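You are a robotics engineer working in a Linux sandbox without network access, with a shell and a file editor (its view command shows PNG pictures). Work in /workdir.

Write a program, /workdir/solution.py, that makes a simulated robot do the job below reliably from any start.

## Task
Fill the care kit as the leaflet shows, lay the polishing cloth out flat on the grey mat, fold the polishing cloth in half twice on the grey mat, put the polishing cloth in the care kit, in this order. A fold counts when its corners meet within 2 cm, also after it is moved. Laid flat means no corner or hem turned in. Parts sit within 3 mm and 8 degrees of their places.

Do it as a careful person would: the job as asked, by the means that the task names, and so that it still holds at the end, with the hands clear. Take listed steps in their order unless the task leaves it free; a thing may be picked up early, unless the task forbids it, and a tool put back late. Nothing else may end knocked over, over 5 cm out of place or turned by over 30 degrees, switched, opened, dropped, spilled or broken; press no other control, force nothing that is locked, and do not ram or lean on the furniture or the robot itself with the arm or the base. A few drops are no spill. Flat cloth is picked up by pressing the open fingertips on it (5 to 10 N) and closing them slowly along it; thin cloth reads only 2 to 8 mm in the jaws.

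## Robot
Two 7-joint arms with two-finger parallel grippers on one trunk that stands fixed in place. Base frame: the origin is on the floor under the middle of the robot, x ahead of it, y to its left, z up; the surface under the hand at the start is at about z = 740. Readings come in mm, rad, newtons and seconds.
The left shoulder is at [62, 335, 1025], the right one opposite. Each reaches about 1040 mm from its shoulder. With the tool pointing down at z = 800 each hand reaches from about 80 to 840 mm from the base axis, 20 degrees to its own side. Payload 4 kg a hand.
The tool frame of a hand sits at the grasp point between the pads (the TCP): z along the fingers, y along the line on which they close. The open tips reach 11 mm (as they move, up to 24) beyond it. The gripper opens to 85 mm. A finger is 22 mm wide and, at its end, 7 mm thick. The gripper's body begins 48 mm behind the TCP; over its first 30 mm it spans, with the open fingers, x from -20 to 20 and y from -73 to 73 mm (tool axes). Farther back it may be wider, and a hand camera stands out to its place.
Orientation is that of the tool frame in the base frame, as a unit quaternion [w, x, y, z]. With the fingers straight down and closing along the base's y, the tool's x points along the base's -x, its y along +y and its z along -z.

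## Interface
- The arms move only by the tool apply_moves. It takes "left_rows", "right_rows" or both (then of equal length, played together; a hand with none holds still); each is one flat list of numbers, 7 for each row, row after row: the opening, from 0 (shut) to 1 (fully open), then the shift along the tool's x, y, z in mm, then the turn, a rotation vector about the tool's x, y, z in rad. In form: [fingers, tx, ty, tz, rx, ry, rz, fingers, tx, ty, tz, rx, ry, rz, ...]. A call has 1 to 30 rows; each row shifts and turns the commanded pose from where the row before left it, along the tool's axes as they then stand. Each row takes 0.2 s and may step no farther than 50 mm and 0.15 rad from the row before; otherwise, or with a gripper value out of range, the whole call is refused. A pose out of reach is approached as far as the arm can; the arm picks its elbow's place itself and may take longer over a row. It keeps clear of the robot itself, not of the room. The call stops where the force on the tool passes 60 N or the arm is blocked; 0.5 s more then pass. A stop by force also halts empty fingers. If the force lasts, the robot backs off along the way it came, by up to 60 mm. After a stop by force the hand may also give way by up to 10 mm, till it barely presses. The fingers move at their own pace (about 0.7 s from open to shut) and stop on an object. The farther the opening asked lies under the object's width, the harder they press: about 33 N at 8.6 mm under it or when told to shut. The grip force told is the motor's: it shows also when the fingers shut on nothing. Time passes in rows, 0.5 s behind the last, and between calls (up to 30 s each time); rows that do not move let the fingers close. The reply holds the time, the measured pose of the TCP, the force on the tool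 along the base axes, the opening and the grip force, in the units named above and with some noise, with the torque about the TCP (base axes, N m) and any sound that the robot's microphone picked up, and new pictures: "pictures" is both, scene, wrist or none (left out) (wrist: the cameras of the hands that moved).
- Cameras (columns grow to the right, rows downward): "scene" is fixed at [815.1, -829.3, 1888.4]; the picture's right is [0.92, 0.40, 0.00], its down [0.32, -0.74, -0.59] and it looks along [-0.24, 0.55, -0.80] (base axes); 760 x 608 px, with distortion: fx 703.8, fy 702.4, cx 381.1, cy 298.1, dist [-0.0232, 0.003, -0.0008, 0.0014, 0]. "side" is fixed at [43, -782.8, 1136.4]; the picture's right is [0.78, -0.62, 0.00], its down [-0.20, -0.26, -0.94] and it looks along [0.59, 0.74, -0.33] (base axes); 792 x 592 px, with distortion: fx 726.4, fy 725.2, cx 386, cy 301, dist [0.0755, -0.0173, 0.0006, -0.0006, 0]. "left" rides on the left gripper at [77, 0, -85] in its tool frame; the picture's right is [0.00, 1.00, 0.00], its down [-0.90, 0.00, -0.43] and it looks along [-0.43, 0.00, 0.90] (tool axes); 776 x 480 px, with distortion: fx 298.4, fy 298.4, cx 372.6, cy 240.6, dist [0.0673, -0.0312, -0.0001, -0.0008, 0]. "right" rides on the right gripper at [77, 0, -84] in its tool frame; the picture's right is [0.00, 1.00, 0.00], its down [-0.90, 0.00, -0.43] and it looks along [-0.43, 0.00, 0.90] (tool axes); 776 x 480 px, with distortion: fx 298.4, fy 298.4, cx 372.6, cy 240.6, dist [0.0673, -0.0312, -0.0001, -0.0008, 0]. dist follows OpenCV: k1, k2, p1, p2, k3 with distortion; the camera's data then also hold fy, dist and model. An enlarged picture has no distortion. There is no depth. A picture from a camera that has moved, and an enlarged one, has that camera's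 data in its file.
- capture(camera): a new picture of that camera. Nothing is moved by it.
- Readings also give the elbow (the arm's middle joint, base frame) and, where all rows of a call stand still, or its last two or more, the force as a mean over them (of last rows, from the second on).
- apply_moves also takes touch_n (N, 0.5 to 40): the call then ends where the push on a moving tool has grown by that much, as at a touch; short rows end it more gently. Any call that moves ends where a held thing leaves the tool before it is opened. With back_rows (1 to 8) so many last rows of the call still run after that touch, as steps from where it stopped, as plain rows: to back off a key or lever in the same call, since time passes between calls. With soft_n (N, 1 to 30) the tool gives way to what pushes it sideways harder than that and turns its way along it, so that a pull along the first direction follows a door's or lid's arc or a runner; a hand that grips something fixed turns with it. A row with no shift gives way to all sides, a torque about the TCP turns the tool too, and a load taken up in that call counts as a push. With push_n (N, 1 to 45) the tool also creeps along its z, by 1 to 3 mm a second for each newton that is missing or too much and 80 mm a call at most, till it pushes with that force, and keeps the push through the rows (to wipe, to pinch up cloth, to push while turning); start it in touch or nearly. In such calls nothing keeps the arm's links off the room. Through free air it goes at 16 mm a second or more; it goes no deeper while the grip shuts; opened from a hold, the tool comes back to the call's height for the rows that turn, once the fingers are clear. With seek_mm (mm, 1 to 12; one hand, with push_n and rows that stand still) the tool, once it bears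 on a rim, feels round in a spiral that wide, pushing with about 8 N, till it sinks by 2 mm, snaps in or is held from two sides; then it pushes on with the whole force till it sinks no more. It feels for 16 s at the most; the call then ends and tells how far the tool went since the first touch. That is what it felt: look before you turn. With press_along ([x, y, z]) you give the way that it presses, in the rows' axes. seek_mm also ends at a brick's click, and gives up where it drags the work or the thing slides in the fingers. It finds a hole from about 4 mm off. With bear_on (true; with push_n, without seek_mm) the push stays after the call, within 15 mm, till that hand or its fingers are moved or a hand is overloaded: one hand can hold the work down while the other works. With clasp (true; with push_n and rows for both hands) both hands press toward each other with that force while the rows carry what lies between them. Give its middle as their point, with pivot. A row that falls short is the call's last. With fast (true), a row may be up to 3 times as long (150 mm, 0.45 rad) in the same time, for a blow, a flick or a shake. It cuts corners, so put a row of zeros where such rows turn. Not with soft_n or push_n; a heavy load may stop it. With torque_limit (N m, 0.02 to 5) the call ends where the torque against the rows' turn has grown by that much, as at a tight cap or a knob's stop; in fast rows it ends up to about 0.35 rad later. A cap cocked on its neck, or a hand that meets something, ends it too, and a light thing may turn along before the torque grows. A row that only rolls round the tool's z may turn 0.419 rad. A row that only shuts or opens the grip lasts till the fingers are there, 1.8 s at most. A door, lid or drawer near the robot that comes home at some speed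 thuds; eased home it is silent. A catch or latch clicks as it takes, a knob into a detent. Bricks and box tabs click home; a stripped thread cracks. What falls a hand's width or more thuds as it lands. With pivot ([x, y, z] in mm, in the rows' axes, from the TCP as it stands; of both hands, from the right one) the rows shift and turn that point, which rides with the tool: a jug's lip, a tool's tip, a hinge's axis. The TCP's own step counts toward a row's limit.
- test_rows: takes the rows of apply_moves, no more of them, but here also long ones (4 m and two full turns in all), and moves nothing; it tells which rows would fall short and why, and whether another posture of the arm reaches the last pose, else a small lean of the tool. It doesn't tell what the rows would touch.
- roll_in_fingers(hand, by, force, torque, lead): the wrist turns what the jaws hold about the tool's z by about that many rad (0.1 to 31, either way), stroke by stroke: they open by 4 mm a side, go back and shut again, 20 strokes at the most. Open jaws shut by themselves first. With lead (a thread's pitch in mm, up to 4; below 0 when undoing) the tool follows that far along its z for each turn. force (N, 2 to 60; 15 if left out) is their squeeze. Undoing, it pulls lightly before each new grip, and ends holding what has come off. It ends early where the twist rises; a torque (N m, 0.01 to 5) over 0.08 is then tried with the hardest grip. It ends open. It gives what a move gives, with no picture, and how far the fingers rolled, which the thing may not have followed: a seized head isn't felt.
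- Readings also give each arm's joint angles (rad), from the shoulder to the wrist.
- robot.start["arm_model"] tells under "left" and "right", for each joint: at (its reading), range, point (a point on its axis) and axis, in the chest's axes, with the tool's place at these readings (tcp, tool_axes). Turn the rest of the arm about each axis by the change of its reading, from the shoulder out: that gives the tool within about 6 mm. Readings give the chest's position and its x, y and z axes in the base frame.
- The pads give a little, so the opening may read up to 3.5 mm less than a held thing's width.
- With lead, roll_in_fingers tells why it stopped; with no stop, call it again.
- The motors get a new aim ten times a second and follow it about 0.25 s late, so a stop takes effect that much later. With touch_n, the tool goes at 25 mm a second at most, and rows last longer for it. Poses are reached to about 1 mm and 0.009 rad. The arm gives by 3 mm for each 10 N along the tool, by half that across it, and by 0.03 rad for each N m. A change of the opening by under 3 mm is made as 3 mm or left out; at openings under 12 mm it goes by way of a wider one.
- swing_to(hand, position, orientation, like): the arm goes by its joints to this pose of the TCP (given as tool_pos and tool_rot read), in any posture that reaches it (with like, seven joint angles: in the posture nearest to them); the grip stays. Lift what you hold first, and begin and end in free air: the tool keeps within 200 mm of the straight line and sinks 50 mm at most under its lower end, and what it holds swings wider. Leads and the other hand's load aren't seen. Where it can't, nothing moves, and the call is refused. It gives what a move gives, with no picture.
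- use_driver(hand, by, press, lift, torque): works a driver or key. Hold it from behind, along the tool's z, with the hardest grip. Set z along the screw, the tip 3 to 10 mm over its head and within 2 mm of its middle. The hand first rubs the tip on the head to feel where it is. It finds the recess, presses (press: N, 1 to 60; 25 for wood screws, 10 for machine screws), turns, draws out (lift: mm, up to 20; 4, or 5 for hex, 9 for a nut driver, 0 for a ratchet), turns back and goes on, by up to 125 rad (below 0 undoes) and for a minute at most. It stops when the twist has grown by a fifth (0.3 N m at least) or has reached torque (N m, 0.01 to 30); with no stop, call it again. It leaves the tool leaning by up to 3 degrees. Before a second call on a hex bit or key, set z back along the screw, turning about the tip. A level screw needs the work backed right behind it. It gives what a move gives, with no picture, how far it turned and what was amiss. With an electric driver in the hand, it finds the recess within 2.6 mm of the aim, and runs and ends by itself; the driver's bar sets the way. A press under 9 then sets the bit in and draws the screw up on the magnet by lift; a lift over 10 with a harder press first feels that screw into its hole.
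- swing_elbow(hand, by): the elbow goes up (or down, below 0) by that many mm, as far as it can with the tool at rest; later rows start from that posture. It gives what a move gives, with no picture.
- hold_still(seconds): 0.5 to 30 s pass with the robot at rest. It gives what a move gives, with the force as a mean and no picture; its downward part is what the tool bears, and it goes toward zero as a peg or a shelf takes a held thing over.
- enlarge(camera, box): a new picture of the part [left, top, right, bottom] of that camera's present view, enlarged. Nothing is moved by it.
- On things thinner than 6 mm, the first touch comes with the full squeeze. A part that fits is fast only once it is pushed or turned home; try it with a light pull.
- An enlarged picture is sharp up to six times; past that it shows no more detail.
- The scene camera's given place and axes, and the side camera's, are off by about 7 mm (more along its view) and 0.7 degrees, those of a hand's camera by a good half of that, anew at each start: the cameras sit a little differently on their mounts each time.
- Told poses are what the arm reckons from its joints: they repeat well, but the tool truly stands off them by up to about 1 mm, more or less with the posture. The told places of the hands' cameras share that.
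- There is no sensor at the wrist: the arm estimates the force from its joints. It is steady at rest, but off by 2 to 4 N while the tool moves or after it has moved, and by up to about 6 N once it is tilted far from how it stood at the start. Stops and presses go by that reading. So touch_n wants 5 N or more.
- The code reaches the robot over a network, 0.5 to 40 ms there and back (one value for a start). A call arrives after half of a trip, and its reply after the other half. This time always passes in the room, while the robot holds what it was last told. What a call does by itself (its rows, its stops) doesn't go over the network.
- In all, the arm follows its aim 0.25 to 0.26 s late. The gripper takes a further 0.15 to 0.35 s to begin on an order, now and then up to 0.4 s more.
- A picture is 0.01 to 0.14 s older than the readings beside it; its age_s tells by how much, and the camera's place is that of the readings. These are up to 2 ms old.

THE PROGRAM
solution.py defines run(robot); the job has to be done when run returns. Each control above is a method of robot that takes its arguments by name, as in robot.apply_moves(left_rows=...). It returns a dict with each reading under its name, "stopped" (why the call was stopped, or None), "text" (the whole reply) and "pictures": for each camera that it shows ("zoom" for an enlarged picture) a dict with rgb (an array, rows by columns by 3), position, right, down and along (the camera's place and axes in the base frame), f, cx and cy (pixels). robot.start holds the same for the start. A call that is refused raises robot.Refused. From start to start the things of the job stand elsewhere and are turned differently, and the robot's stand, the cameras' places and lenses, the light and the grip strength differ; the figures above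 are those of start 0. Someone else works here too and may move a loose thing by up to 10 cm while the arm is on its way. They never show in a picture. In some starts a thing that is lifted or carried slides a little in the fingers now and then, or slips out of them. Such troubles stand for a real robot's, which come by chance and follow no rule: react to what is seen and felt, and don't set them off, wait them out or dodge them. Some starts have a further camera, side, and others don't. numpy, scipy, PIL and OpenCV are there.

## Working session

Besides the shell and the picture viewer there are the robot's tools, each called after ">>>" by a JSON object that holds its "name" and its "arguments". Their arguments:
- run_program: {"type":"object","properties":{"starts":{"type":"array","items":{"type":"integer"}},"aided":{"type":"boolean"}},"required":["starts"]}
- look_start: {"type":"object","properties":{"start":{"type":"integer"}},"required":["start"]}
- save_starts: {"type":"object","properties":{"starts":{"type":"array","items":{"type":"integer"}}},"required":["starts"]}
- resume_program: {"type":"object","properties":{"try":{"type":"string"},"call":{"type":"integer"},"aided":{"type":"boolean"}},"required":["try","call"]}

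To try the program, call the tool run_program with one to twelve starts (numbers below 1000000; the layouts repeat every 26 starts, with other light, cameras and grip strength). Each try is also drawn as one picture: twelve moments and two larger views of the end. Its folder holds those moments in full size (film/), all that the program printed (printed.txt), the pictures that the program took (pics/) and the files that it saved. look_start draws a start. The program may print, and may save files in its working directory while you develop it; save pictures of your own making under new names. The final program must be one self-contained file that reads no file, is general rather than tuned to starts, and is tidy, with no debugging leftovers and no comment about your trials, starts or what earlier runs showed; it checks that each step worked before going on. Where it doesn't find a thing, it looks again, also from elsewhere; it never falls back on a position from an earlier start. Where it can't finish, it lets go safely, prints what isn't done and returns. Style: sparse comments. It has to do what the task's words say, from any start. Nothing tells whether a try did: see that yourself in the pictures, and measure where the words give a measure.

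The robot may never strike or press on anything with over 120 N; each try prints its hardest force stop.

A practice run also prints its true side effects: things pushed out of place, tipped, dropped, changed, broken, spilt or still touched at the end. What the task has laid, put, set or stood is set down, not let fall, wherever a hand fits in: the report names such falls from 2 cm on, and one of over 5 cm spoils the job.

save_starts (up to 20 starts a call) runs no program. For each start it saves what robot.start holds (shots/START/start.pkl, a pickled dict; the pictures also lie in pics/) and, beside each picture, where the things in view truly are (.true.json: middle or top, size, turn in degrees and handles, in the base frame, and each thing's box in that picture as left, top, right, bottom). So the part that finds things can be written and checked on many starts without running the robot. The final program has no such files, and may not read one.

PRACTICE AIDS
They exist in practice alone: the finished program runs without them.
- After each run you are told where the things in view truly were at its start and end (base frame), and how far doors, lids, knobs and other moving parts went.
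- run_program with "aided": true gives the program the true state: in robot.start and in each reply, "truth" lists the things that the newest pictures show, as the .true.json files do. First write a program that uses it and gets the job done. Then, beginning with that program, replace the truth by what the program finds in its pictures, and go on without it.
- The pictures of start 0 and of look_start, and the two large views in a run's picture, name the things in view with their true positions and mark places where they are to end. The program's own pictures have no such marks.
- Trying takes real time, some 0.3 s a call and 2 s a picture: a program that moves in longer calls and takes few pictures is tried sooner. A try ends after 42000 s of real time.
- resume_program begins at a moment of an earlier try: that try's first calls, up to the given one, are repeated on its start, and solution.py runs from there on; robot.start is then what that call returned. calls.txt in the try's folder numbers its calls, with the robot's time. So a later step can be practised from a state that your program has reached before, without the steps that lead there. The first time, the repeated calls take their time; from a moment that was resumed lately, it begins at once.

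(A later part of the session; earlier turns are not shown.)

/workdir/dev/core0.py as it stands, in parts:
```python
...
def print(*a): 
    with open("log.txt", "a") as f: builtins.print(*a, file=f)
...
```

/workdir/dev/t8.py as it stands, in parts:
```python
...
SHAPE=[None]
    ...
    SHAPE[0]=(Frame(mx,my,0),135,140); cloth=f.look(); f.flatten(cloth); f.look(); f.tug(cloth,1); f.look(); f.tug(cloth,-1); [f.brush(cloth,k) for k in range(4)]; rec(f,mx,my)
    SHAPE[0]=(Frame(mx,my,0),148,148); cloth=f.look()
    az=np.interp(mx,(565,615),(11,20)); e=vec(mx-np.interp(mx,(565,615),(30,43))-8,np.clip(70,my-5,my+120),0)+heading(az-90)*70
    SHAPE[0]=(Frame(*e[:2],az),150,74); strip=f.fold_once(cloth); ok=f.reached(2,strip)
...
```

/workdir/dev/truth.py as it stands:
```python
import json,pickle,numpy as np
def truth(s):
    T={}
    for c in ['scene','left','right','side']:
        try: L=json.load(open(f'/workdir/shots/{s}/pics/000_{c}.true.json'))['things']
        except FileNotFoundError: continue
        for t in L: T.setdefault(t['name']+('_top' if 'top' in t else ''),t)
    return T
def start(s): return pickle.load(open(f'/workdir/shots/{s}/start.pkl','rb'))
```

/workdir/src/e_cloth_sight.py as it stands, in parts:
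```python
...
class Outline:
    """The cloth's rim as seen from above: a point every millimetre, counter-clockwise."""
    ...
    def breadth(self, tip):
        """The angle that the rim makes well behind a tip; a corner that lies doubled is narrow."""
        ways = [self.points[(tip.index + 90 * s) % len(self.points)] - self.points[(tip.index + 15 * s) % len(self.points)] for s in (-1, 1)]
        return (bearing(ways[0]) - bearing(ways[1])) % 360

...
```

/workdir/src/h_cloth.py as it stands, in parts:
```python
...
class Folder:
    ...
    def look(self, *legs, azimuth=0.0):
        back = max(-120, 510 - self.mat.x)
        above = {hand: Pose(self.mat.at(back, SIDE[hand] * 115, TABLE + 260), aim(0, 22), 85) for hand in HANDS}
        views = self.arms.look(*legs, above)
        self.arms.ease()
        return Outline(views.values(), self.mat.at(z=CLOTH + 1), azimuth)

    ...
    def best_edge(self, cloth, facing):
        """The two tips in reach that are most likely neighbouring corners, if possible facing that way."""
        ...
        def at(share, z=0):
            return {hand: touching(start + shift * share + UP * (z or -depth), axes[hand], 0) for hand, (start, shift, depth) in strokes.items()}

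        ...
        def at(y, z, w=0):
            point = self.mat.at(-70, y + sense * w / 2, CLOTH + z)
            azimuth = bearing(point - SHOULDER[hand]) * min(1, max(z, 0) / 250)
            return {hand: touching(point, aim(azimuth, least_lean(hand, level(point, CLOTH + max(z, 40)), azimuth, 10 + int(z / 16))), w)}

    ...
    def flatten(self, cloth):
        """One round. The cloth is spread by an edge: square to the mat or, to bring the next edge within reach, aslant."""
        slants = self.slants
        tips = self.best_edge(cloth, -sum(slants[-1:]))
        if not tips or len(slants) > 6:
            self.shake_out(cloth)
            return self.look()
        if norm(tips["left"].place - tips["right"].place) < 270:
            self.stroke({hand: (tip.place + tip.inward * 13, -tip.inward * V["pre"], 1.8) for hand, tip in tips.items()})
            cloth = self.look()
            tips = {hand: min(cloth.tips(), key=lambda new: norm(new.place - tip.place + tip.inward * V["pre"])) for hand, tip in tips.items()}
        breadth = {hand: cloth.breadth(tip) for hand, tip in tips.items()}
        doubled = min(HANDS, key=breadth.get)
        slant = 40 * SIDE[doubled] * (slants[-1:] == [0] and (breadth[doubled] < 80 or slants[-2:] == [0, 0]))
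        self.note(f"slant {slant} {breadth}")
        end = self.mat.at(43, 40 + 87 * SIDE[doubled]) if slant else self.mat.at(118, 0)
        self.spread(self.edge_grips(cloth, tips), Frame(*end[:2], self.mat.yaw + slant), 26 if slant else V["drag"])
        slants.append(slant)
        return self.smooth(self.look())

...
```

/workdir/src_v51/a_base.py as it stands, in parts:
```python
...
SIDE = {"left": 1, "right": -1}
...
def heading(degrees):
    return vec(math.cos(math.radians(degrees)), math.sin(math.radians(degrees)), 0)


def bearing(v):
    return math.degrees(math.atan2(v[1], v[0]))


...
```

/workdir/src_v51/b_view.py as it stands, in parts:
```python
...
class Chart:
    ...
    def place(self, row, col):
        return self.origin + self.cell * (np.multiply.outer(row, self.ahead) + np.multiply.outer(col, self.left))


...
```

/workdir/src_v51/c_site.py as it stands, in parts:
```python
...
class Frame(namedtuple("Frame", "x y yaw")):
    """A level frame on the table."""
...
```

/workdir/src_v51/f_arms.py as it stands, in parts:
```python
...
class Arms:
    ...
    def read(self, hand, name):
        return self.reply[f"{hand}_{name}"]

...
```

```bash
cd /workdir; python - <<'EOF'
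s=open('dev/t8.py').read()
s=s.replace("    SHAPE[0]=(Frame(mx,my,0),148,148); cloth=f.look()\n","""    for sg in (1,-1):
        Outline.breadth=lambda s,t,sg=sg: 70-np.sign(t.place[1]-s.centre[1])*sg
        SHAPE[0]=(Frame(mx,my,0),135,140); f.slants=[0,0]; f.smooth=lambda c:c; f.flatten(f.look()); assert f.slants[-1]==40*sg
        SHAPE[0]=(Frame(mx-60,my+40,40*sg),140,140); c=f.look(); t=f.best_edge(c,-40*sg); print('   next',sg,t and int(bearing(t['left'].place-t['right'].place)-90))
        if t: f.flatten(c)
    SHAPE[0]=(Frame(mx,my,0),148,148); cloth=f.look()
""")
open('dev/t8.py','w').write(s)
EOF
python dev/t8.py 2>&1 | tail -90
```

```text
  t 355.3 True True True
565 90
   next 1 -50
   next -1 49
  t 355.1 True True True
615 -60
   next 1 -50
   next -1 49
  t 357.1 True True True
615 -10
   next 1 -50
   next -1 49
  t 357.1 True True True
615 40
   next 1 -50
   next -1 49
  t 357.5 True True True
615 90
   next 1 -50
   reach right 636 749 ['spread', 'flatten', '<module>']
   reach right 747 747 ['spread', 'flatten', '<module>']
   reach right 745 745 ['spread', 'flatten', '<module>']
   reach right 743 743 ['spread', 'flatten', '<module>']
   reach right 741 741 ['spread', 'flatten', '<module>']
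   reach right 739 739 ['spread', 'flatten', '<module>']
   reach right 701 736 ['spread', 'flatten', '<module>']
   next -1 49
  t 358.9 True True True
665 -60
   next 1 -50
   next -1 49
  t 359.1 True True True
665 -10
   next 1 -50
   next -1 49
  t 358.7 True True True
665 40
   next 1 -50
   next -1 49
  t 358.9 True True True
665 90
   next 1 -50
   reach left 494 712 ['pinch', 'spread', 'flatten']
   reach right 670 754 ['spread', 'flatten', '<module>']
   reach right 752 752 ['spread', 'flatten', '<module>']
   reach right 750 750 ['spread', 'flatten', '<module>']
   reach right 748 748 ['spread', 'flatten', '<module>']
   reach right 746 746 ['spread', 'flatten', '<module>']
   reach right 744 744 ['spread', 'flatten', '<module>']
   reach right 742 742 ['spread', 'flatten', '<module>']
   reach right 740 740 ['spread', 'flatten', '<module>']
   reach right 738 738 ['spread', 'flatten', '<module>']
   reach right 736 736 ['spread', 'flatten', '<module>']
   reach right 734 734 ['spread', 'flatten', '<module>']
   reach right 732 732 ['spread', 'flatten', '<module>']
   reach right 607 719 ['spread', 'flatten', '<module>']
   next -1 49
  t 359.7 True True True
715 -60
   next 1 -50
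   next -1 49
  t 359.5 True True True
715 -10
   next 1 -50
   next -1 49
  t 359.1 True True True
715 40
   next 1 -50
   reach right 668 716 ['spread', 'flatten', '<module>']
   reach right 714 714 ['spread', 'flatten', '<module>']
   reach right 712 712 ['spread', 'flatten', '<module>']
   next -1 49
  t 361.1 True True True
715 90
   next 1 -50
   reach right 669 763 ['spread', 'flatten', '<module>']
   reach right 761 761 ['spread', 'flatten', '<module>']
   reach right 758 758 ['spread', 'flatten', '<module>']
   reach right 756 756 ['spread', 'flatten', '<module>']
   reach right 754 754 ['spread', 'flatten', '<module>']
   reach right 752 752 ['spread', 'flatten', '<module>']
   reach right 750 750 ['spread', 'flatten', '<module>']
   reach right 748 748 ['spread', 'flatten', '<module>']
   reach right 746 746 ['spread', 'flatten', '<module>']
   reach right 744 744 ['spread', 'flatten', '<module>']
   reach right 742 742 ['spread', 'flatten', '<module>']
   reach right 739 739 ['spread', 'flatten', '<module>']
   reach right 646 728 ['spread', 'flatten', '<module>']
   next -1 49
  t 372.3 True True True
```

```bash
cd /workdir; python - <<'EOF'
p='src/h_cloth.py'; s=open(p).read()
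def rep(a,b):
    global s
    assert s.count(a)==1,(s.count(a),a); s=s.replace(a,b)
rep('''        slant = 40 * SIDE[doubled] * (slants[-1:] == [0] and (breadth[doubled] < 80 or slants[-2:] == [0, 0]))
''','''        aslant = slants[-1:] == [0] and (breadth[doubled] < 80 or slants[-2:] == [0, 0])
        slant = {"left": 40, "right": np.interp(self.mat.y, (20, 90), (-40, -30))}[doubled] if aslant else 0
''')
rep("end = self.mat.at(43, 40 + 87 * SIDE[doubled]) if slant else","end = self.mat.at(-60, 30) + heading(slant) * 135 if slant else")
open(p,'w').write(s)
EOF
sed -i 's/; assert f.slants\[-1\]==40\*sg//; s/Frame(mx-60,my+40,40\*sg)/Frame(mx-60,my+30,f.slants[-1])/; s/best_edge(c,-40\*sg)/best_edge(c,-f.slants[-1])/' dev/t8.py; python dev/t8.py 2>&1 | grep -v "^  t" | tr '\n' ';' | cut -c1-3000; dev/mk.sh dev/w1.py
```

```text
565 -60;   next 1 -50;   next -1 49;565 -10;   next 1 -50;   next -1 49;565 40;   next 1 -50;   next -1 52;   reach right 517 712 ['pinch', 'spread', 'flatten'];565 90;   next 1 -50;   next -1 59;615 -60;   next 1 -50;   next -1 49;615 -10;   next 1 -50;   next -1 49;615 40;   next 1 -50;   next -1 52;615 90;   next 1 -50;   next -1 59;665 -60;   next 1 -50;   next -1 49;665 -10;   next 1 -50;   next -1 49;665 40;   next 1 -50;   reach left 508 712 ['pinch', 'spread', 'flatten'];   next -1 52;665 90;   next 1 -50;   next -1 59;715 -60;   next 1 -50;   next -1 49;715 -10;   next 1 -50;   next -1 49;715 40;   next 1 -50;   next -1 52;715 90;   next 1 -50;   next -1 -30;
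```

>>> {"name": "run_program", "arguments": {"starts": [390,391,392,393,397,404,409,394,405,417,395,423], "aided": true}}

```text
start 390: the program ran to its end; ended at 185 s after 50 calls; force stops 0; side effects: none; picture: runs/052_start390/film.png
truly, at the start (base frame, mm): link tube middle [605.0, 358.0, 769.0], turned -48.0 degrees; cleaner bottle middle [671.0, 206.0, 776.0], turned 177.0 degrees; polish tin middle [589.0, 259.0, 754.0], turned 154.0 degrees; black loupe middle [766.0, 289.0, 757.0], turned -10.0 degrees; polishing cloth middle [627.0, -71.0, 748.0], its own corners [[506.0, -50.0, 741.0], [457.0, -130.0, 749.0], [724.0, -157.0, 741.0], [728.0, 84.0, 742.0]], 44% lying open; grey mat top [615.0, -60.0, 740.0], turned -90.0 degrees; care kit top [557.0, -382.0, 745.0], turned -90.0 degrees; care kit middle [595.0, -382.0, 753.0], turned -90.0 degrees
truly, at the end (base frame, mm): link tube middle [605.0, 358.0, 769.0], turned -48.0 degrees; cleaner bottle middle [673.0, 213.0, 776.0], turned 161.0 degrees; polish tin middle [589.0, 259.0, 754.0], turned 154.0 degrees; black loupe middle [766.0, 289.0, 757.0], turned -10.0 degrees; polishing cloth middle [546.0, -385.0, 751.0], its own corners [[614.0, -463.0, 752.0], [606.0, -461.0, 750.0], [596.0, -473.0, 750.0], [592.0, -470.0, 746.0]], 25% lying open; grey mat top [615.0, -60.0, 740.0], turned -90.0 degrees; care kit top [557.0, -382.0, 745.0], turned -90.0 degrees; care kit middle [595.0, -382.0, 753.0], turned -90.0 degrees; steel clamp nut middle [478.0, -744.0, 755.0], turned -90.0 degrees; tool rest middle [545.0, -766.0, 765.0], turned -90.0 degrees; clamp board middle [512.0, -766.0, 753.0], turned -90.0 degrees; brass bearing cap middle [618.0, -770.0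, 752.0], turned -90.0 degrees; steel clamp nut middle [478.0, -788.0, 755.0], turned -90.0 degrees; brass bearing cap middle [618.0, -826.0, 752.0], turned -90.0 degrees; headstock middle [690.0, -798.0, 769.0], turned -90.0 degrees

start 391: the program ran to its end; ended at 169 s after 47 calls; force stops 0; side effects: none; picture: runs/052_start391/film.png
truly, at the start (base frame, mm): link tube middle [663.0, 289.0, 769.0], turned 45.0 degrees; cleaner bottle middle [741.0, 306.0, 776.0], turned 0.0 degrees; polish tin middle [769.0, 427.0, 754.0], turned 79.0 degrees; black loupe middle [667.0, 229.0, 757.0], turned 131.0 degrees; polishing cloth middle [710.0, -27.0, 748.0], its own corners [[600.0, 24.0, 741.0], [531.0, -37.0, 748.0], [783.0, -134.0, 741.0], [853.0, 94.0, 741.0]], 44% lying open; grey mat top [715.0, -10.0, 740.0], turned -90.0 degrees; care kit top [657.0, -332.0, 745.0], turned -90.0 degrees; care kit middle [695.0, -332.0, 753.0], turned -90.0 degrees
truly, at the end (base frame, mm): link tube middle [663.0, 289.0, 769.0], turned 45.0 degrees; cleaner bottle middle [741.0, 306.0, 776.0], turned 0.0 degrees; polish tin middle [769.0, 427.0, 754.0], turned 79.0 degrees; black loupe middle [667.0, 229.0, 757.0], turned 131.0 degrees; polishing cloth middle [653.0, -334.0, 750.0], its own corners [[729.0, -406.0, 755.0], [722.0, -404.0, 749.0], [712.0, -414.0, 751.0], [714.0, -412.0, 746.0]], 26% lying open; grey mat top [715.0, -10.0, 740.0], turned -90.0 degrees; care kit top [657.0, -332.0, 745.0], turned -90.0 degrees; care kit middle [695.0, -332.0, 753.0], turned -90.0 degrees; steel clamp nut middle [578.0, -694.0, 755.0], turned -90.0 degrees; tool rest middle [645.0, -716.0, 765.0], turned -90.0 degrees; clamp board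 middle [612.0, -716.0, 753.0], turned -90.0 degrees; brass bearing cap middle [718.0, -720.0, 752.0], turned -90.0 degrees; steel clamp nut middle [578.0, -738.0, 755.0], turned -90.0 degrees; brass bearing cap middle [718.0, -776.0, 752.0], turned -90.0 degrees; headstock middle [790.0, -748.0, 769.0], turned -90.0 degrees

start 392: the program ran to its end; ended at 168 s after 49 calls; force stops 0; side effects: none; picture: runs/052_start392/film.png
truly, at the start (base frame, mm): link tube middle [605.0, 343.0, 769.0], turned -121.0 degrees; cleaner bottle middle [523.0, 251.0, 776.0], turned -161.0 degrees; polish tin middle [660.0, 263.0, 754.0], turned 72.0 degrees; black loupe middle [743.0, 316.0, 757.0], turned -96.0 degrees; polishing cloth middle [665.0, 26.0, 748.0], its own corners [[545.0, 4.0, 741.0], [524.0, -85.0, 748.0], [785.0, -22.0, 741.0], [710.0, 206.0, 742.0]], 44% lying open; grey mat top [665.0, -10.0, 740.0], turned -90.0 degrees; care kit top [607.0, -332.0, 745.0], turned -90.0 degrees; care kit middle [645.0, -332.0, 753.0], turned -90.0 degrees
truly, at the end (base frame, mm): link tube middle [605.0, 343.0, 769.0], turned -121.0 degrees; cleaner bottle middle [523.0, 251.0, 776.0], turned -161.0 degrees; polish tin middle [660.0, 263.0, 754.0], turned 72.0 degrees; black loupe middle [743.0, 316.0, 757.0], turned -96.0 degrees; polishing cloth middle [600.0, -336.0, 751.0], its own corners [[663.0, -418.0, 750.0], [658.0, -413.0, 748.0], [656.0, -422.0, 748.0], [660.0, -408.0, 746.0]], 25% lying open; grey mat top [665.0, -10.0, 740.0], turned -90.0 degrees; care kit top [607.0, -332.0, 745.0], turned -90.0 degrees; care kit middle [645.0, -332.0, 753.0], turned -90.0 degrees; steel clamp nut middle [528.0, -694.0, 755.0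], turned -90.0 degrees; tool rest middle [595.0, -716.0, 765.0], turned -90.0 degrees; clamp board middle [562.0, -716.0, 753.0], turned -90.0 degrees; brass bearing cap middle [668.0, -720.0, 752.0], turned -90.0 degrees; steel clamp nut middle [528.0, -738.0, 755.0], turned -90.0 degrees; brass bearing cap middle [668.0, -776.0, 752.0], turned -90.0 degrees; headstock middle [740.0, -748.0, 769.0], turned -90.0 degrees

start 393: the program ran to its end; ended at 168 s after 47 calls; force stops 0; side effects: none; picture: runs/052_start393/film.png
truly, at the start (base frame, mm): link tube middle [771.0, 270.0, 769.0], turned -60.0 degrees; cleaner bottle middle [721.0, 241.0, 776.0], turned 149.0 degrees; polish tin middle [671.0, 306.0, 754.0], turned 82.0 degrees; black loupe middle [607.0, 369.0, 757.0], turned 38.0 degrees; polishing cloth middle [703.0, 17.0, 748.0], its own corners [[582.0, 40.0, 741.0], [531.0, -36.0, 749.0], [797.0, -73.0, 741.0], [809.0, 169.0, 742.0]], 44% lying open; grey mat top [715.0, -10.0, 740.0], turned -90.0 degrees; care kit top [657.0, -332.0, 745.0], turned -90.0 degrees; care kit middle [695.0, -332.0, 753.0], turned -90.0 degrees
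truly, at the end (base frame, mm): link tube middle [771.0, 270.0, 769.0], turned -60.0 degrees; cleaner bottle middle [721.0, 241.0, 776.0], turned 148.0 degrees; polish tin middle [671.0, 306.0, 754.0], turned 82.0 degrees; black loupe middle [607.0, 369.0, 757.0], turned 38.0 degrees; polishing cloth middle [653.0, -332.0, 750.0], its own corners [[722.0, -409.0, 755.0], [720.0, -405.0, 750.0], [705.0, -416.0, 749.0], [724.0, -399.0, 746.0]], 26% lying open; grey mat top [715.0, -10.0, 740.0], turned -90.0 degrees; care kit top [657.0, -332.0, 745.0], turned -90.0 degrees; care kit middle [695.0, -332.0, 753.0], turned -90.0 degrees; steel clamp nut middle [578.0, -694.0, 755.0], turned -90.0 degrees; tool rest middle [645.0, -716.0, 765.0], turned -90.0 degrees; clamp board middle [612.0, -716.0, 753.0], turned -90.0 degrees; brass bearing cap middle [718.0, -720.0, 752.0], turned -90.0 degrees; steel clamp nut middle [578.0, -738.0, 755.0], turned -90.0 degrees; brass bearing cap middle [718.0, -776.0, 752.0], turned -90.0 degrees; headstock middle [790.0, -748.0, 769.0], turned -90.0 degrees

start 397: the program ran to its end; ended at 164 s after 48 calls; force stops 0; side effects: none; picture: runs/052_start397/film.png
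truly, at the start (base frame, mm): link tube middle [719.0, 203.0, 769.0], turned 174.0 degrees; cleaner bottle middle [400.0, 178.0, 776.0], turned 180.0 degrees; polish tin middle [541.0, 337.0, 754.0], turned -51.0 degrees; black loupe middle [557.0, 218.0, 757.0], turned 67.0 degrees; polishing cloth middle [546.0, -59.0, 748.0], its own corners [[426.0, -30.0, 741.0], [374.0, -103.0, 742.0], [635.0, -151.0, 741.0], [660.0, 88.0, 742.0]], 44% lying open; grey mat top [565.0, -60.0, 740.0], turned -90.0 degrees; care kit top [507.0, -382.0, 745.0], turned -90.0 degrees; care kit middle [545.0, -382.0, 753.0], turned -90.0 degrees; care kit leaflet middle [848.0, -254.0, 873.0], turned -87.0 degrees
truly, at the end (base frame, mm): link tube middle [719.0, 203.0, 769.0], turned 174.0 degrees; cleaner bottle middle [400.0, 178.0, 776.0], turned 180.0 degrees; polish tin middle [541.0, 337.0, 754.0], turned -51.0 degrees; black loupe middle [557.0, 218.0, 757.0], turned 67.0 degrees; polishing cloth middle [504.0, -378.0, 750.0], its own corners [[564.0, -461.0, 760.0], [578.0, -449.0, 748.0], [567.0, -454.0, 748.0], [565.0, -452.0, 746.0]], 26% lying open; grey mat top [565.0, -60.0, 740.0], turned -90.0 degrees; care kit top [507.0, -382.0, 745.0], turned -90.0 degrees; care kit middle [545.0, -382.0, 753.0], turned -90.0 degrees; steel clamp nut middle [428.0, -744.0, 755.0], turned -90.0 degrees; tool rest middle [495.0, -766.0, 765.0], turned -90.0 degrees; clamp board middle [462.0, -766.0, 753.0], turned -90.0 degrees; brass bearing cap middle [568.0, -770.0, 752.0], turned -90.0 degrees; steel clamp nut middle [428.0, -788.0, 755.0], turned -90.0 degrees; brass bearing cap middle [568.0, -826.0, 752.0], turned -90.0 degrees; headstock middle [640.0, -798.0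, 769.0], turned -90.0 degrees; care kit leaflet middle [848.0, -254.0, 873.0], turned -87.0 degrees

start 404: the program ran to its end; ended at 167 s after 50 calls; force stops 0; side effects: none; picture: runs/052_start404/film.png
truly, at the start (base frame, mm): link tube middle [388.0, 343.0, 769.0], turned 60.0 degrees; cleaner bottle middle [617.0, 380.0, 776.0], turned 22.0 degrees; polish tin middle [444.0, 495.0, 754.0], turned 142.0 degrees; black loupe middle [621.0, 303.0, 757.0], turned -77.0 degrees; polishing cloth middle [592.0, 107.0, 748.0], its own corners [[471.0, 107.0, 741.0], [433.0, 33.0, 742.0], [697.0, 27.0, 742.0], [673.0, 272.0, 743.0]], 44% lying open; grey mat top [565.0, 90.0, 740.0], turned -90.0 degrees; care kit top [507.0, -232.0, 745.0], turned -90.0 degrees; care kit middle [545.0, -232.0, 753.0], turned -90.0 degrees
truly, at the end (base frame, mm): link tube middle [388.0, 343.0, 769.0], turned 60.0 degrees; cleaner bottle middle [617.0, 380.0, 776.0], turned 22.0 degrees; polish tin middle [444.0, 495.0, 754.0], turned 142.0 degrees; black loupe middle [621.0, 303.0, 757.0], turned -77.0 degrees; polishing cloth middle [503.0, -232.0, 750.0], its own corners [[574.0, -307.0, 757.0], [575.0, -306.0, 750.0], [555.0, -320.0, 749.0], [563.0, -305.0, 746.0]], 26% lying open; grey mat top [565.0, 90.0, 740.0], turned -90.0 degrees; care kit top [507.0, -232.0, 745.0], turned -90.0 degrees; care kit middle [545.0, -232.0, 753.0], turned -90.0 degrees; steel clamp nut middle [428.0, -594.0, 755.0], turned -90.0 degrees; tool rest middle [495.0, -616.0, 765.0], turned -90.0 degrees; clamp board middle [462.0, -616.0, 753.0], turned -90.0 degrees; brass bearing cap middle [568.0, -620.0, 752.0], turned -90.0 degrees; steel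 clamp nut middle [428.0, -638.0, 755.0], turned -90.0 degrees; brass bearing cap middle [568.0, -676.0, 752.0], turned -90.0 degrees; headstock middle [640.0, -648.0, 769.0], turned -90.0 degrees

start 409: the program ran to its end; ended at 159 s after 49 calls; force stops 0; side effects: none; picture: runs/052_start409/film.png
truly, at the start (base frame, mm): link tube middle [679.0, 488.0, 769.0], turned -84.0 degrees; cleaner bottle middle [479.0, 480.0, 776.0], turned 174.0 degrees; polish tin middle [702.0, 409.0, 754.0], turned 132.0 degrees; black loupe middle [498.0, 306.0, 757.0], turned 138.0 degrees; polishing cloth middle [687.0, 155.0, 747.0], its own corners [[565.0, 168.0, 741.0], [521.0, 91.0, 744.0], [788.0, 74.0, 741.0], [782.0, 315.0, 742.0]], 44% lying open; grey mat top [665.0, 90.0, 740.0], turned -90.0 degrees; care kit top [607.0, -232.0, 745.0], turned -90.0 degrees; care kit middle [645.0, -232.0, 753.0], turned -90.0 degrees
truly, at the end (base frame, mm): link tube middle [679.0, 488.0, 769.0], turned -84.0 degrees; cleaner bottle middle [479.0, 480.0, 776.0], turned 174.0 degrees; polish tin middle [702.0, 409.0, 754.0], turned 132.0 degrees; black loupe middle [498.0, 306.0, 757.0], turned 138.0 degrees; polishing cloth middle [601.0, -229.0, 750.0], its own corners [[664.0, -313.0, 752.0], [657.0, -309.0, 749.0], [658.0, -312.0, 749.0], [677.0, -291.0, 746.0]], 25% lying open; grey mat top [665.0, 90.0, 740.0], turned -90.0 degrees; care kit top [607.0, -232.0, 745.0], turned -90.0 degrees; care kit middle [645.0, -232.0, 753.0], turned -90.0 degrees; steel clamp nut middle [528.0, -594.0, 755.0], turned -90.0 degrees; tool rest middle [595.0, -616.0, 765.0], turned -90.0 degrees; clamp board middle [562.0, -616.0, 753.0],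 turned -90.0 degrees; brass bearing cap middle [668.0, -620.0, 752.0], turned -90.0 degrees; steel clamp nut middle [528.0, -638.0, 755.0], turned -90.0 degrees; brass bearing cap middle [668.0, -676.0, 752.0], turned -90.0 degrees; headstock middle [740.0, -648.0, 769.0], turned -90.0 degrees

start 394: the program ran to its end; ended at 277 s after 84 calls; force stops 0; side effects: none; picture: runs/052_start394/film.png
truly, at the start (base frame, mm): link tube middle [554.0, 398.0, 769.0], turned 162.0 degrees; cleaner bottle middle [542.0, 258.0, 776.0], turned -160.0 degrees; polish tin middle [718.0, 300.0, 754.0], turned -124.0 degrees; black loupe middle [609.0, 278.0, 757.0], turned -77.0 degrees; polishing cloth middle [602.0, 53.0, 748.0], its own corners [[488.0, 96.0, 741.0], [424.0, 30.0, 749.0], [683.0, -49.0, 741.0], [736.0, 184.0, 742.0]], 45% lying open; grey mat top [615.0, 40.0, 740.0], turned -90.0 degrees; care kit top [557.0, -282.0, 745.0], turned -90.0 degrees; care kit middle [595.0, -282.0, 753.0], turned -90.0 degrees; care kit leaflet middle [915.0, -130.0, 873.0], turned -79.0 degrees
truly, at the end (base frame, mm): link tube middle [567.0, 421.0, 749.0], turned 150.0 degrees; cleaner bottle middle [663.0, 161.0, 754.0], turned 163.0 degrees; polish tin middle [718.0, 300.0, 754.0], turned -124.0 degrees; black loupe middle [610.0, 279.0, 757.0], turned -79.0 degrees; polishing cloth middle [647.0, 52.0, 744.0], its own corners [[476.0, -69.0, 741.0], [769.0, -102.0, 741.0], [801.0, 174.0, 743.0], [531.0, 217.0, 741.0]], 92% lying open; grey mat top [615.0, 40.0, 740.0], turned -90.0 degrees; care kit top [557.0, -282.0, 745.0], turned -90.0 degrees; care kit middle [595.0, -282.0, 753.0], turned -90.0 degrees; care kit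 leaflet middle [915.0, -130.0, 873.0], turned -79.0 degrees

start 405: the program ran to its end; ended at 239 s after 82 calls; force stops 0; side effects: none; picture: runs/052_start405/film.png
truly, at the start (base frame, mm): link tube middle [622.0, 295.0, 769.0], turned -102.0 degrees; cleaner bottle middle [617.0, 244.0, 776.0], turned 176.0 degrees; polish tin middle [752.0, 318.0, 754.0], turned -35.0 degrees; black loupe middle [493.0, 286.0, 757.0], turned -165.0 degrees; polishing cloth middle [561.0, 19.0, 748.0], its own corners [[441.0, 35.0, 741.0], [395.0, -40.0, 742.0], [659.0, -67.0, 741.0], [658.0, 176.0, 742.0]], 45% lying open; grey mat top [565.0, -10.0, 740.0], turned -90.0 degrees; care kit top [507.0, -332.0, 745.0], turned -90.0 degrees; care kit middle [545.0, -332.0, 753.0], turned -90.0 degrees; care kit leaflet middle [867.0, 12.0, 873.0], turned -76.0 degrees
truly, at the end (base frame, mm): link tube middle [622.0, 295.0, 769.0], turned -102.0 degrees; cleaner bottle middle [617.0, 244.0, 776.0], turned 176.0 degrees; polish tin middle [752.0, 318.0, 754.0], turned -35.0 degrees; black loupe middle [508.0, 313.0, 757.0], turned 171.0 degrees; polishing cloth middle [470.0, 44.0, 747.0], its own corners [[405.0, 230.0, 745.0], [579.0, 91.0, 744.0], [448.0, -157.0, 742.0], [596.0, 24.0, 742.0]], 40% lying open; grey mat top [565.0, -10.0, 740.0], turned -90.0 degrees; care kit top [508.0, -336.0, 745.0], turned -89.0 degrees; care kit middle [546.0, -336.0, 753.0], turned -89.0 degrees; care kit leaflet middle [867.0, 12.0, 873.0], turned -76.0 degrees

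start 417: the program ran to its end; ended at 247 s after 81 calls; force stops 0; side effects: none; picture: runs/052_start417/film.png
truly, at the start (base frame, mm): link tube middle [663.0, 289.0, 769.0], turned 45.0 degrees; cleaner bottle middle [741.0, 306.0, 776.0], turned 0.0 degrees; polish tin middle [769.0, 427.0, 754.0], turned 79.0 degrees; black loupe middle [667.0, 229.0, 757.0], turned 131.0 degrees; polishing cloth middle [710.0, -27.0, 748.0], its own corners [[600.0, 24.0, 741.0], [531.0, -37.0, 748.0], [783.0, -134.0, 741.0], [853.0, 94.0, 741.0]], 44% lying open; grey mat top [715.0, -10.0, 740.0], turned -90.0 degrees; care kit top [657.0, -332.0, 745.0], turned -90.0 degrees; care kit middle [695.0, -332.0, 753.0], turned -90.0 degrees
truly, at the end (base frame, mm): link tube middle [677.0, 315.0, 769.0], turned 17.0 degrees; cleaner bottle middle [741.0, 306.0, 776.0], turned 0.0 degrees; polish tin middle [769.0, 427.0, 754.0], turned 79.0 degrees; black loupe middle [683.0, 250.0, 757.0], turned 111.0 degrees; polishing cloth middle [711.0, 29.0, 745.0], its own corners [[670.0, -81.0, 746.0], [808.0, 10.0, 741.0], [700.0, 230.0, 744.0], [531.0, 4.0, 747.0]], 71% lying open; grey mat top [715.0, -10.0, 740.0], turned -90.0 degrees; care kit top [657.0, -332.0, 745.0], turned -90.0 degrees; care kit middle [695.0, -332.0, 753.0], turned -90.0 degrees

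start 395: the program ran to its end; ended at 191 s after 58 calls; force stops 0; side effects: none; picture: runs/052_start395/film.png
truly, at the start (base frame, mm): link tube middle [484.0, 324.0, 769.0], turned -56.0 degrees; cleaner bottle middle [427.0, 252.0, 776.0], turned -24.0 degrees; polish tin middle [663.0, 262.0, 754.0], turned -157.0 degrees; black loupe middle [620.0, 413.0, 757.0], turned 21.0 degrees; polishing cloth middle [605.0, 37.0, 748.0], its own corners [[484.0, 49.0, 741.0], [439.0, -30.0, 748.0], [709.0, -43.0, 741.0], [699.0, 198.0, 742.0]], 44% lying open; grey mat top [615.0, 40.0, 740.0], turned -90.0 degrees; care kit top [557.0, -282.0, 745.0], turned -90.0 degrees; care kit middle [595.0, -282.0, 753.0], turned -90.0 degrees
truly, at the end (base frame, mm): link tube middle [484.0, 324.0, 769.0], turned -56.0 degrees; cleaner bottle middle [427.0, 252.0, 776.0], turned -24.0 degrees; polish tin middle [663.0, 262.0, 754.0], turned -157.0 degrees; black loupe middle [620.0, 413.0, 757.0], turned 21.0 degrees; polishing cloth middle [553.0, -280.0, 750.0], its own corners [[625.0, -349.0, 751.0], [623.0, -349.0, 749.0], [617.0, -365.0, 748.0], [616.0, -358.0, 746.0]], 26% lying open; grey mat top [615.0, 40.0, 740.0], turned -90.0 degrees; care kit top [557.0, -282.0, 745.0], turned -90.0 degrees; care kit middle [595.0, -282.0, 753.0], turned -90.0 degrees; steel clamp nut middle [478.0, -644.0, 755.0], turned -90.0 degrees; tool rest middle [545.0, -666.0, 765.0], turned -90.0 degrees; clamp board middle [512.0, -666.0, 753.0], turned -90.0 degrees; brass bearing cap middle [618.0, -670.0, 752.0], turned -90.0 degrees; steel clamp nut middle [478.0, -688.0, 755.0], turned -90.0 degrees; brass bearing cap middle [618.0, -726.0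, 752.0], turned -90.0 degrees; headstock middle [690.0, -698.0, 769.0], turned -90.0 degrees

start 423: the program ran to its end; ended at 277 s after 88 calls; force stops 0; side effects: none; picture: runs/052_start423/film.png
truly, at the start (base frame, mm): link tube middle [719.0, 203.0, 769.0], turned 174.0 degrees; cleaner bottle middle [400.0, 178.0, 776.0], turned 180.0 degrees; polish tin middle [541.0, 337.0, 754.0], turned -51.0 degrees; black loupe middle [557.0, 218.0, 757.0], turned 67.0 degrees; polishing cloth middle [546.0, -59.0, 748.0], its own corners [[426.0, -30.0, 741.0], [374.0, -103.0, 742.0], [635.0, -151.0, 741.0], [660.0, 88.0, 742.0]], 44% lying open; grey mat top [565.0, -60.0, 740.0], turned -90.0 degrees; care kit top [507.0, -382.0, 745.0], turned -90.0 degrees; care kit middle [545.0, -382.0, 753.0], turned -90.0 degrees; care kit leaflet middle [848.0, -254.0, 873.0], turned -87.0 degrees
truly, at the end (base frame, mm): link tube middle [719.0, 203.0, 769.0], turned 174.0 degrees; cleaner bottle middle [400.0, 178.0, 776.0], turned 180.0 degrees; polish tin middle [541.0, 337.0, 754.0], turned -51.0 degrees; black loupe middle [557.0, 218.0, 757.0], turned 67.0 degrees; polishing cloth middle [551.0, 147.0, 754.0], its own corners [[631.0, 60.0, 741.0], [619.0, 209.0, 750.0], [427.0, 218.0, 743.0], [568.0, 190.0, 743.0]], 28% lying open; grey mat top [565.0, -60.0, 740.0], turned -90.0 degrees; care kit top [507.0, -382.0, 745.0], turned -90.0 degrees; care kit middle [545.0, -382.0, 753.0], turned -90.0 degrees; care kit leaflet middle [848.0, -254.0, 873.0], turned -87.0 degrees
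```

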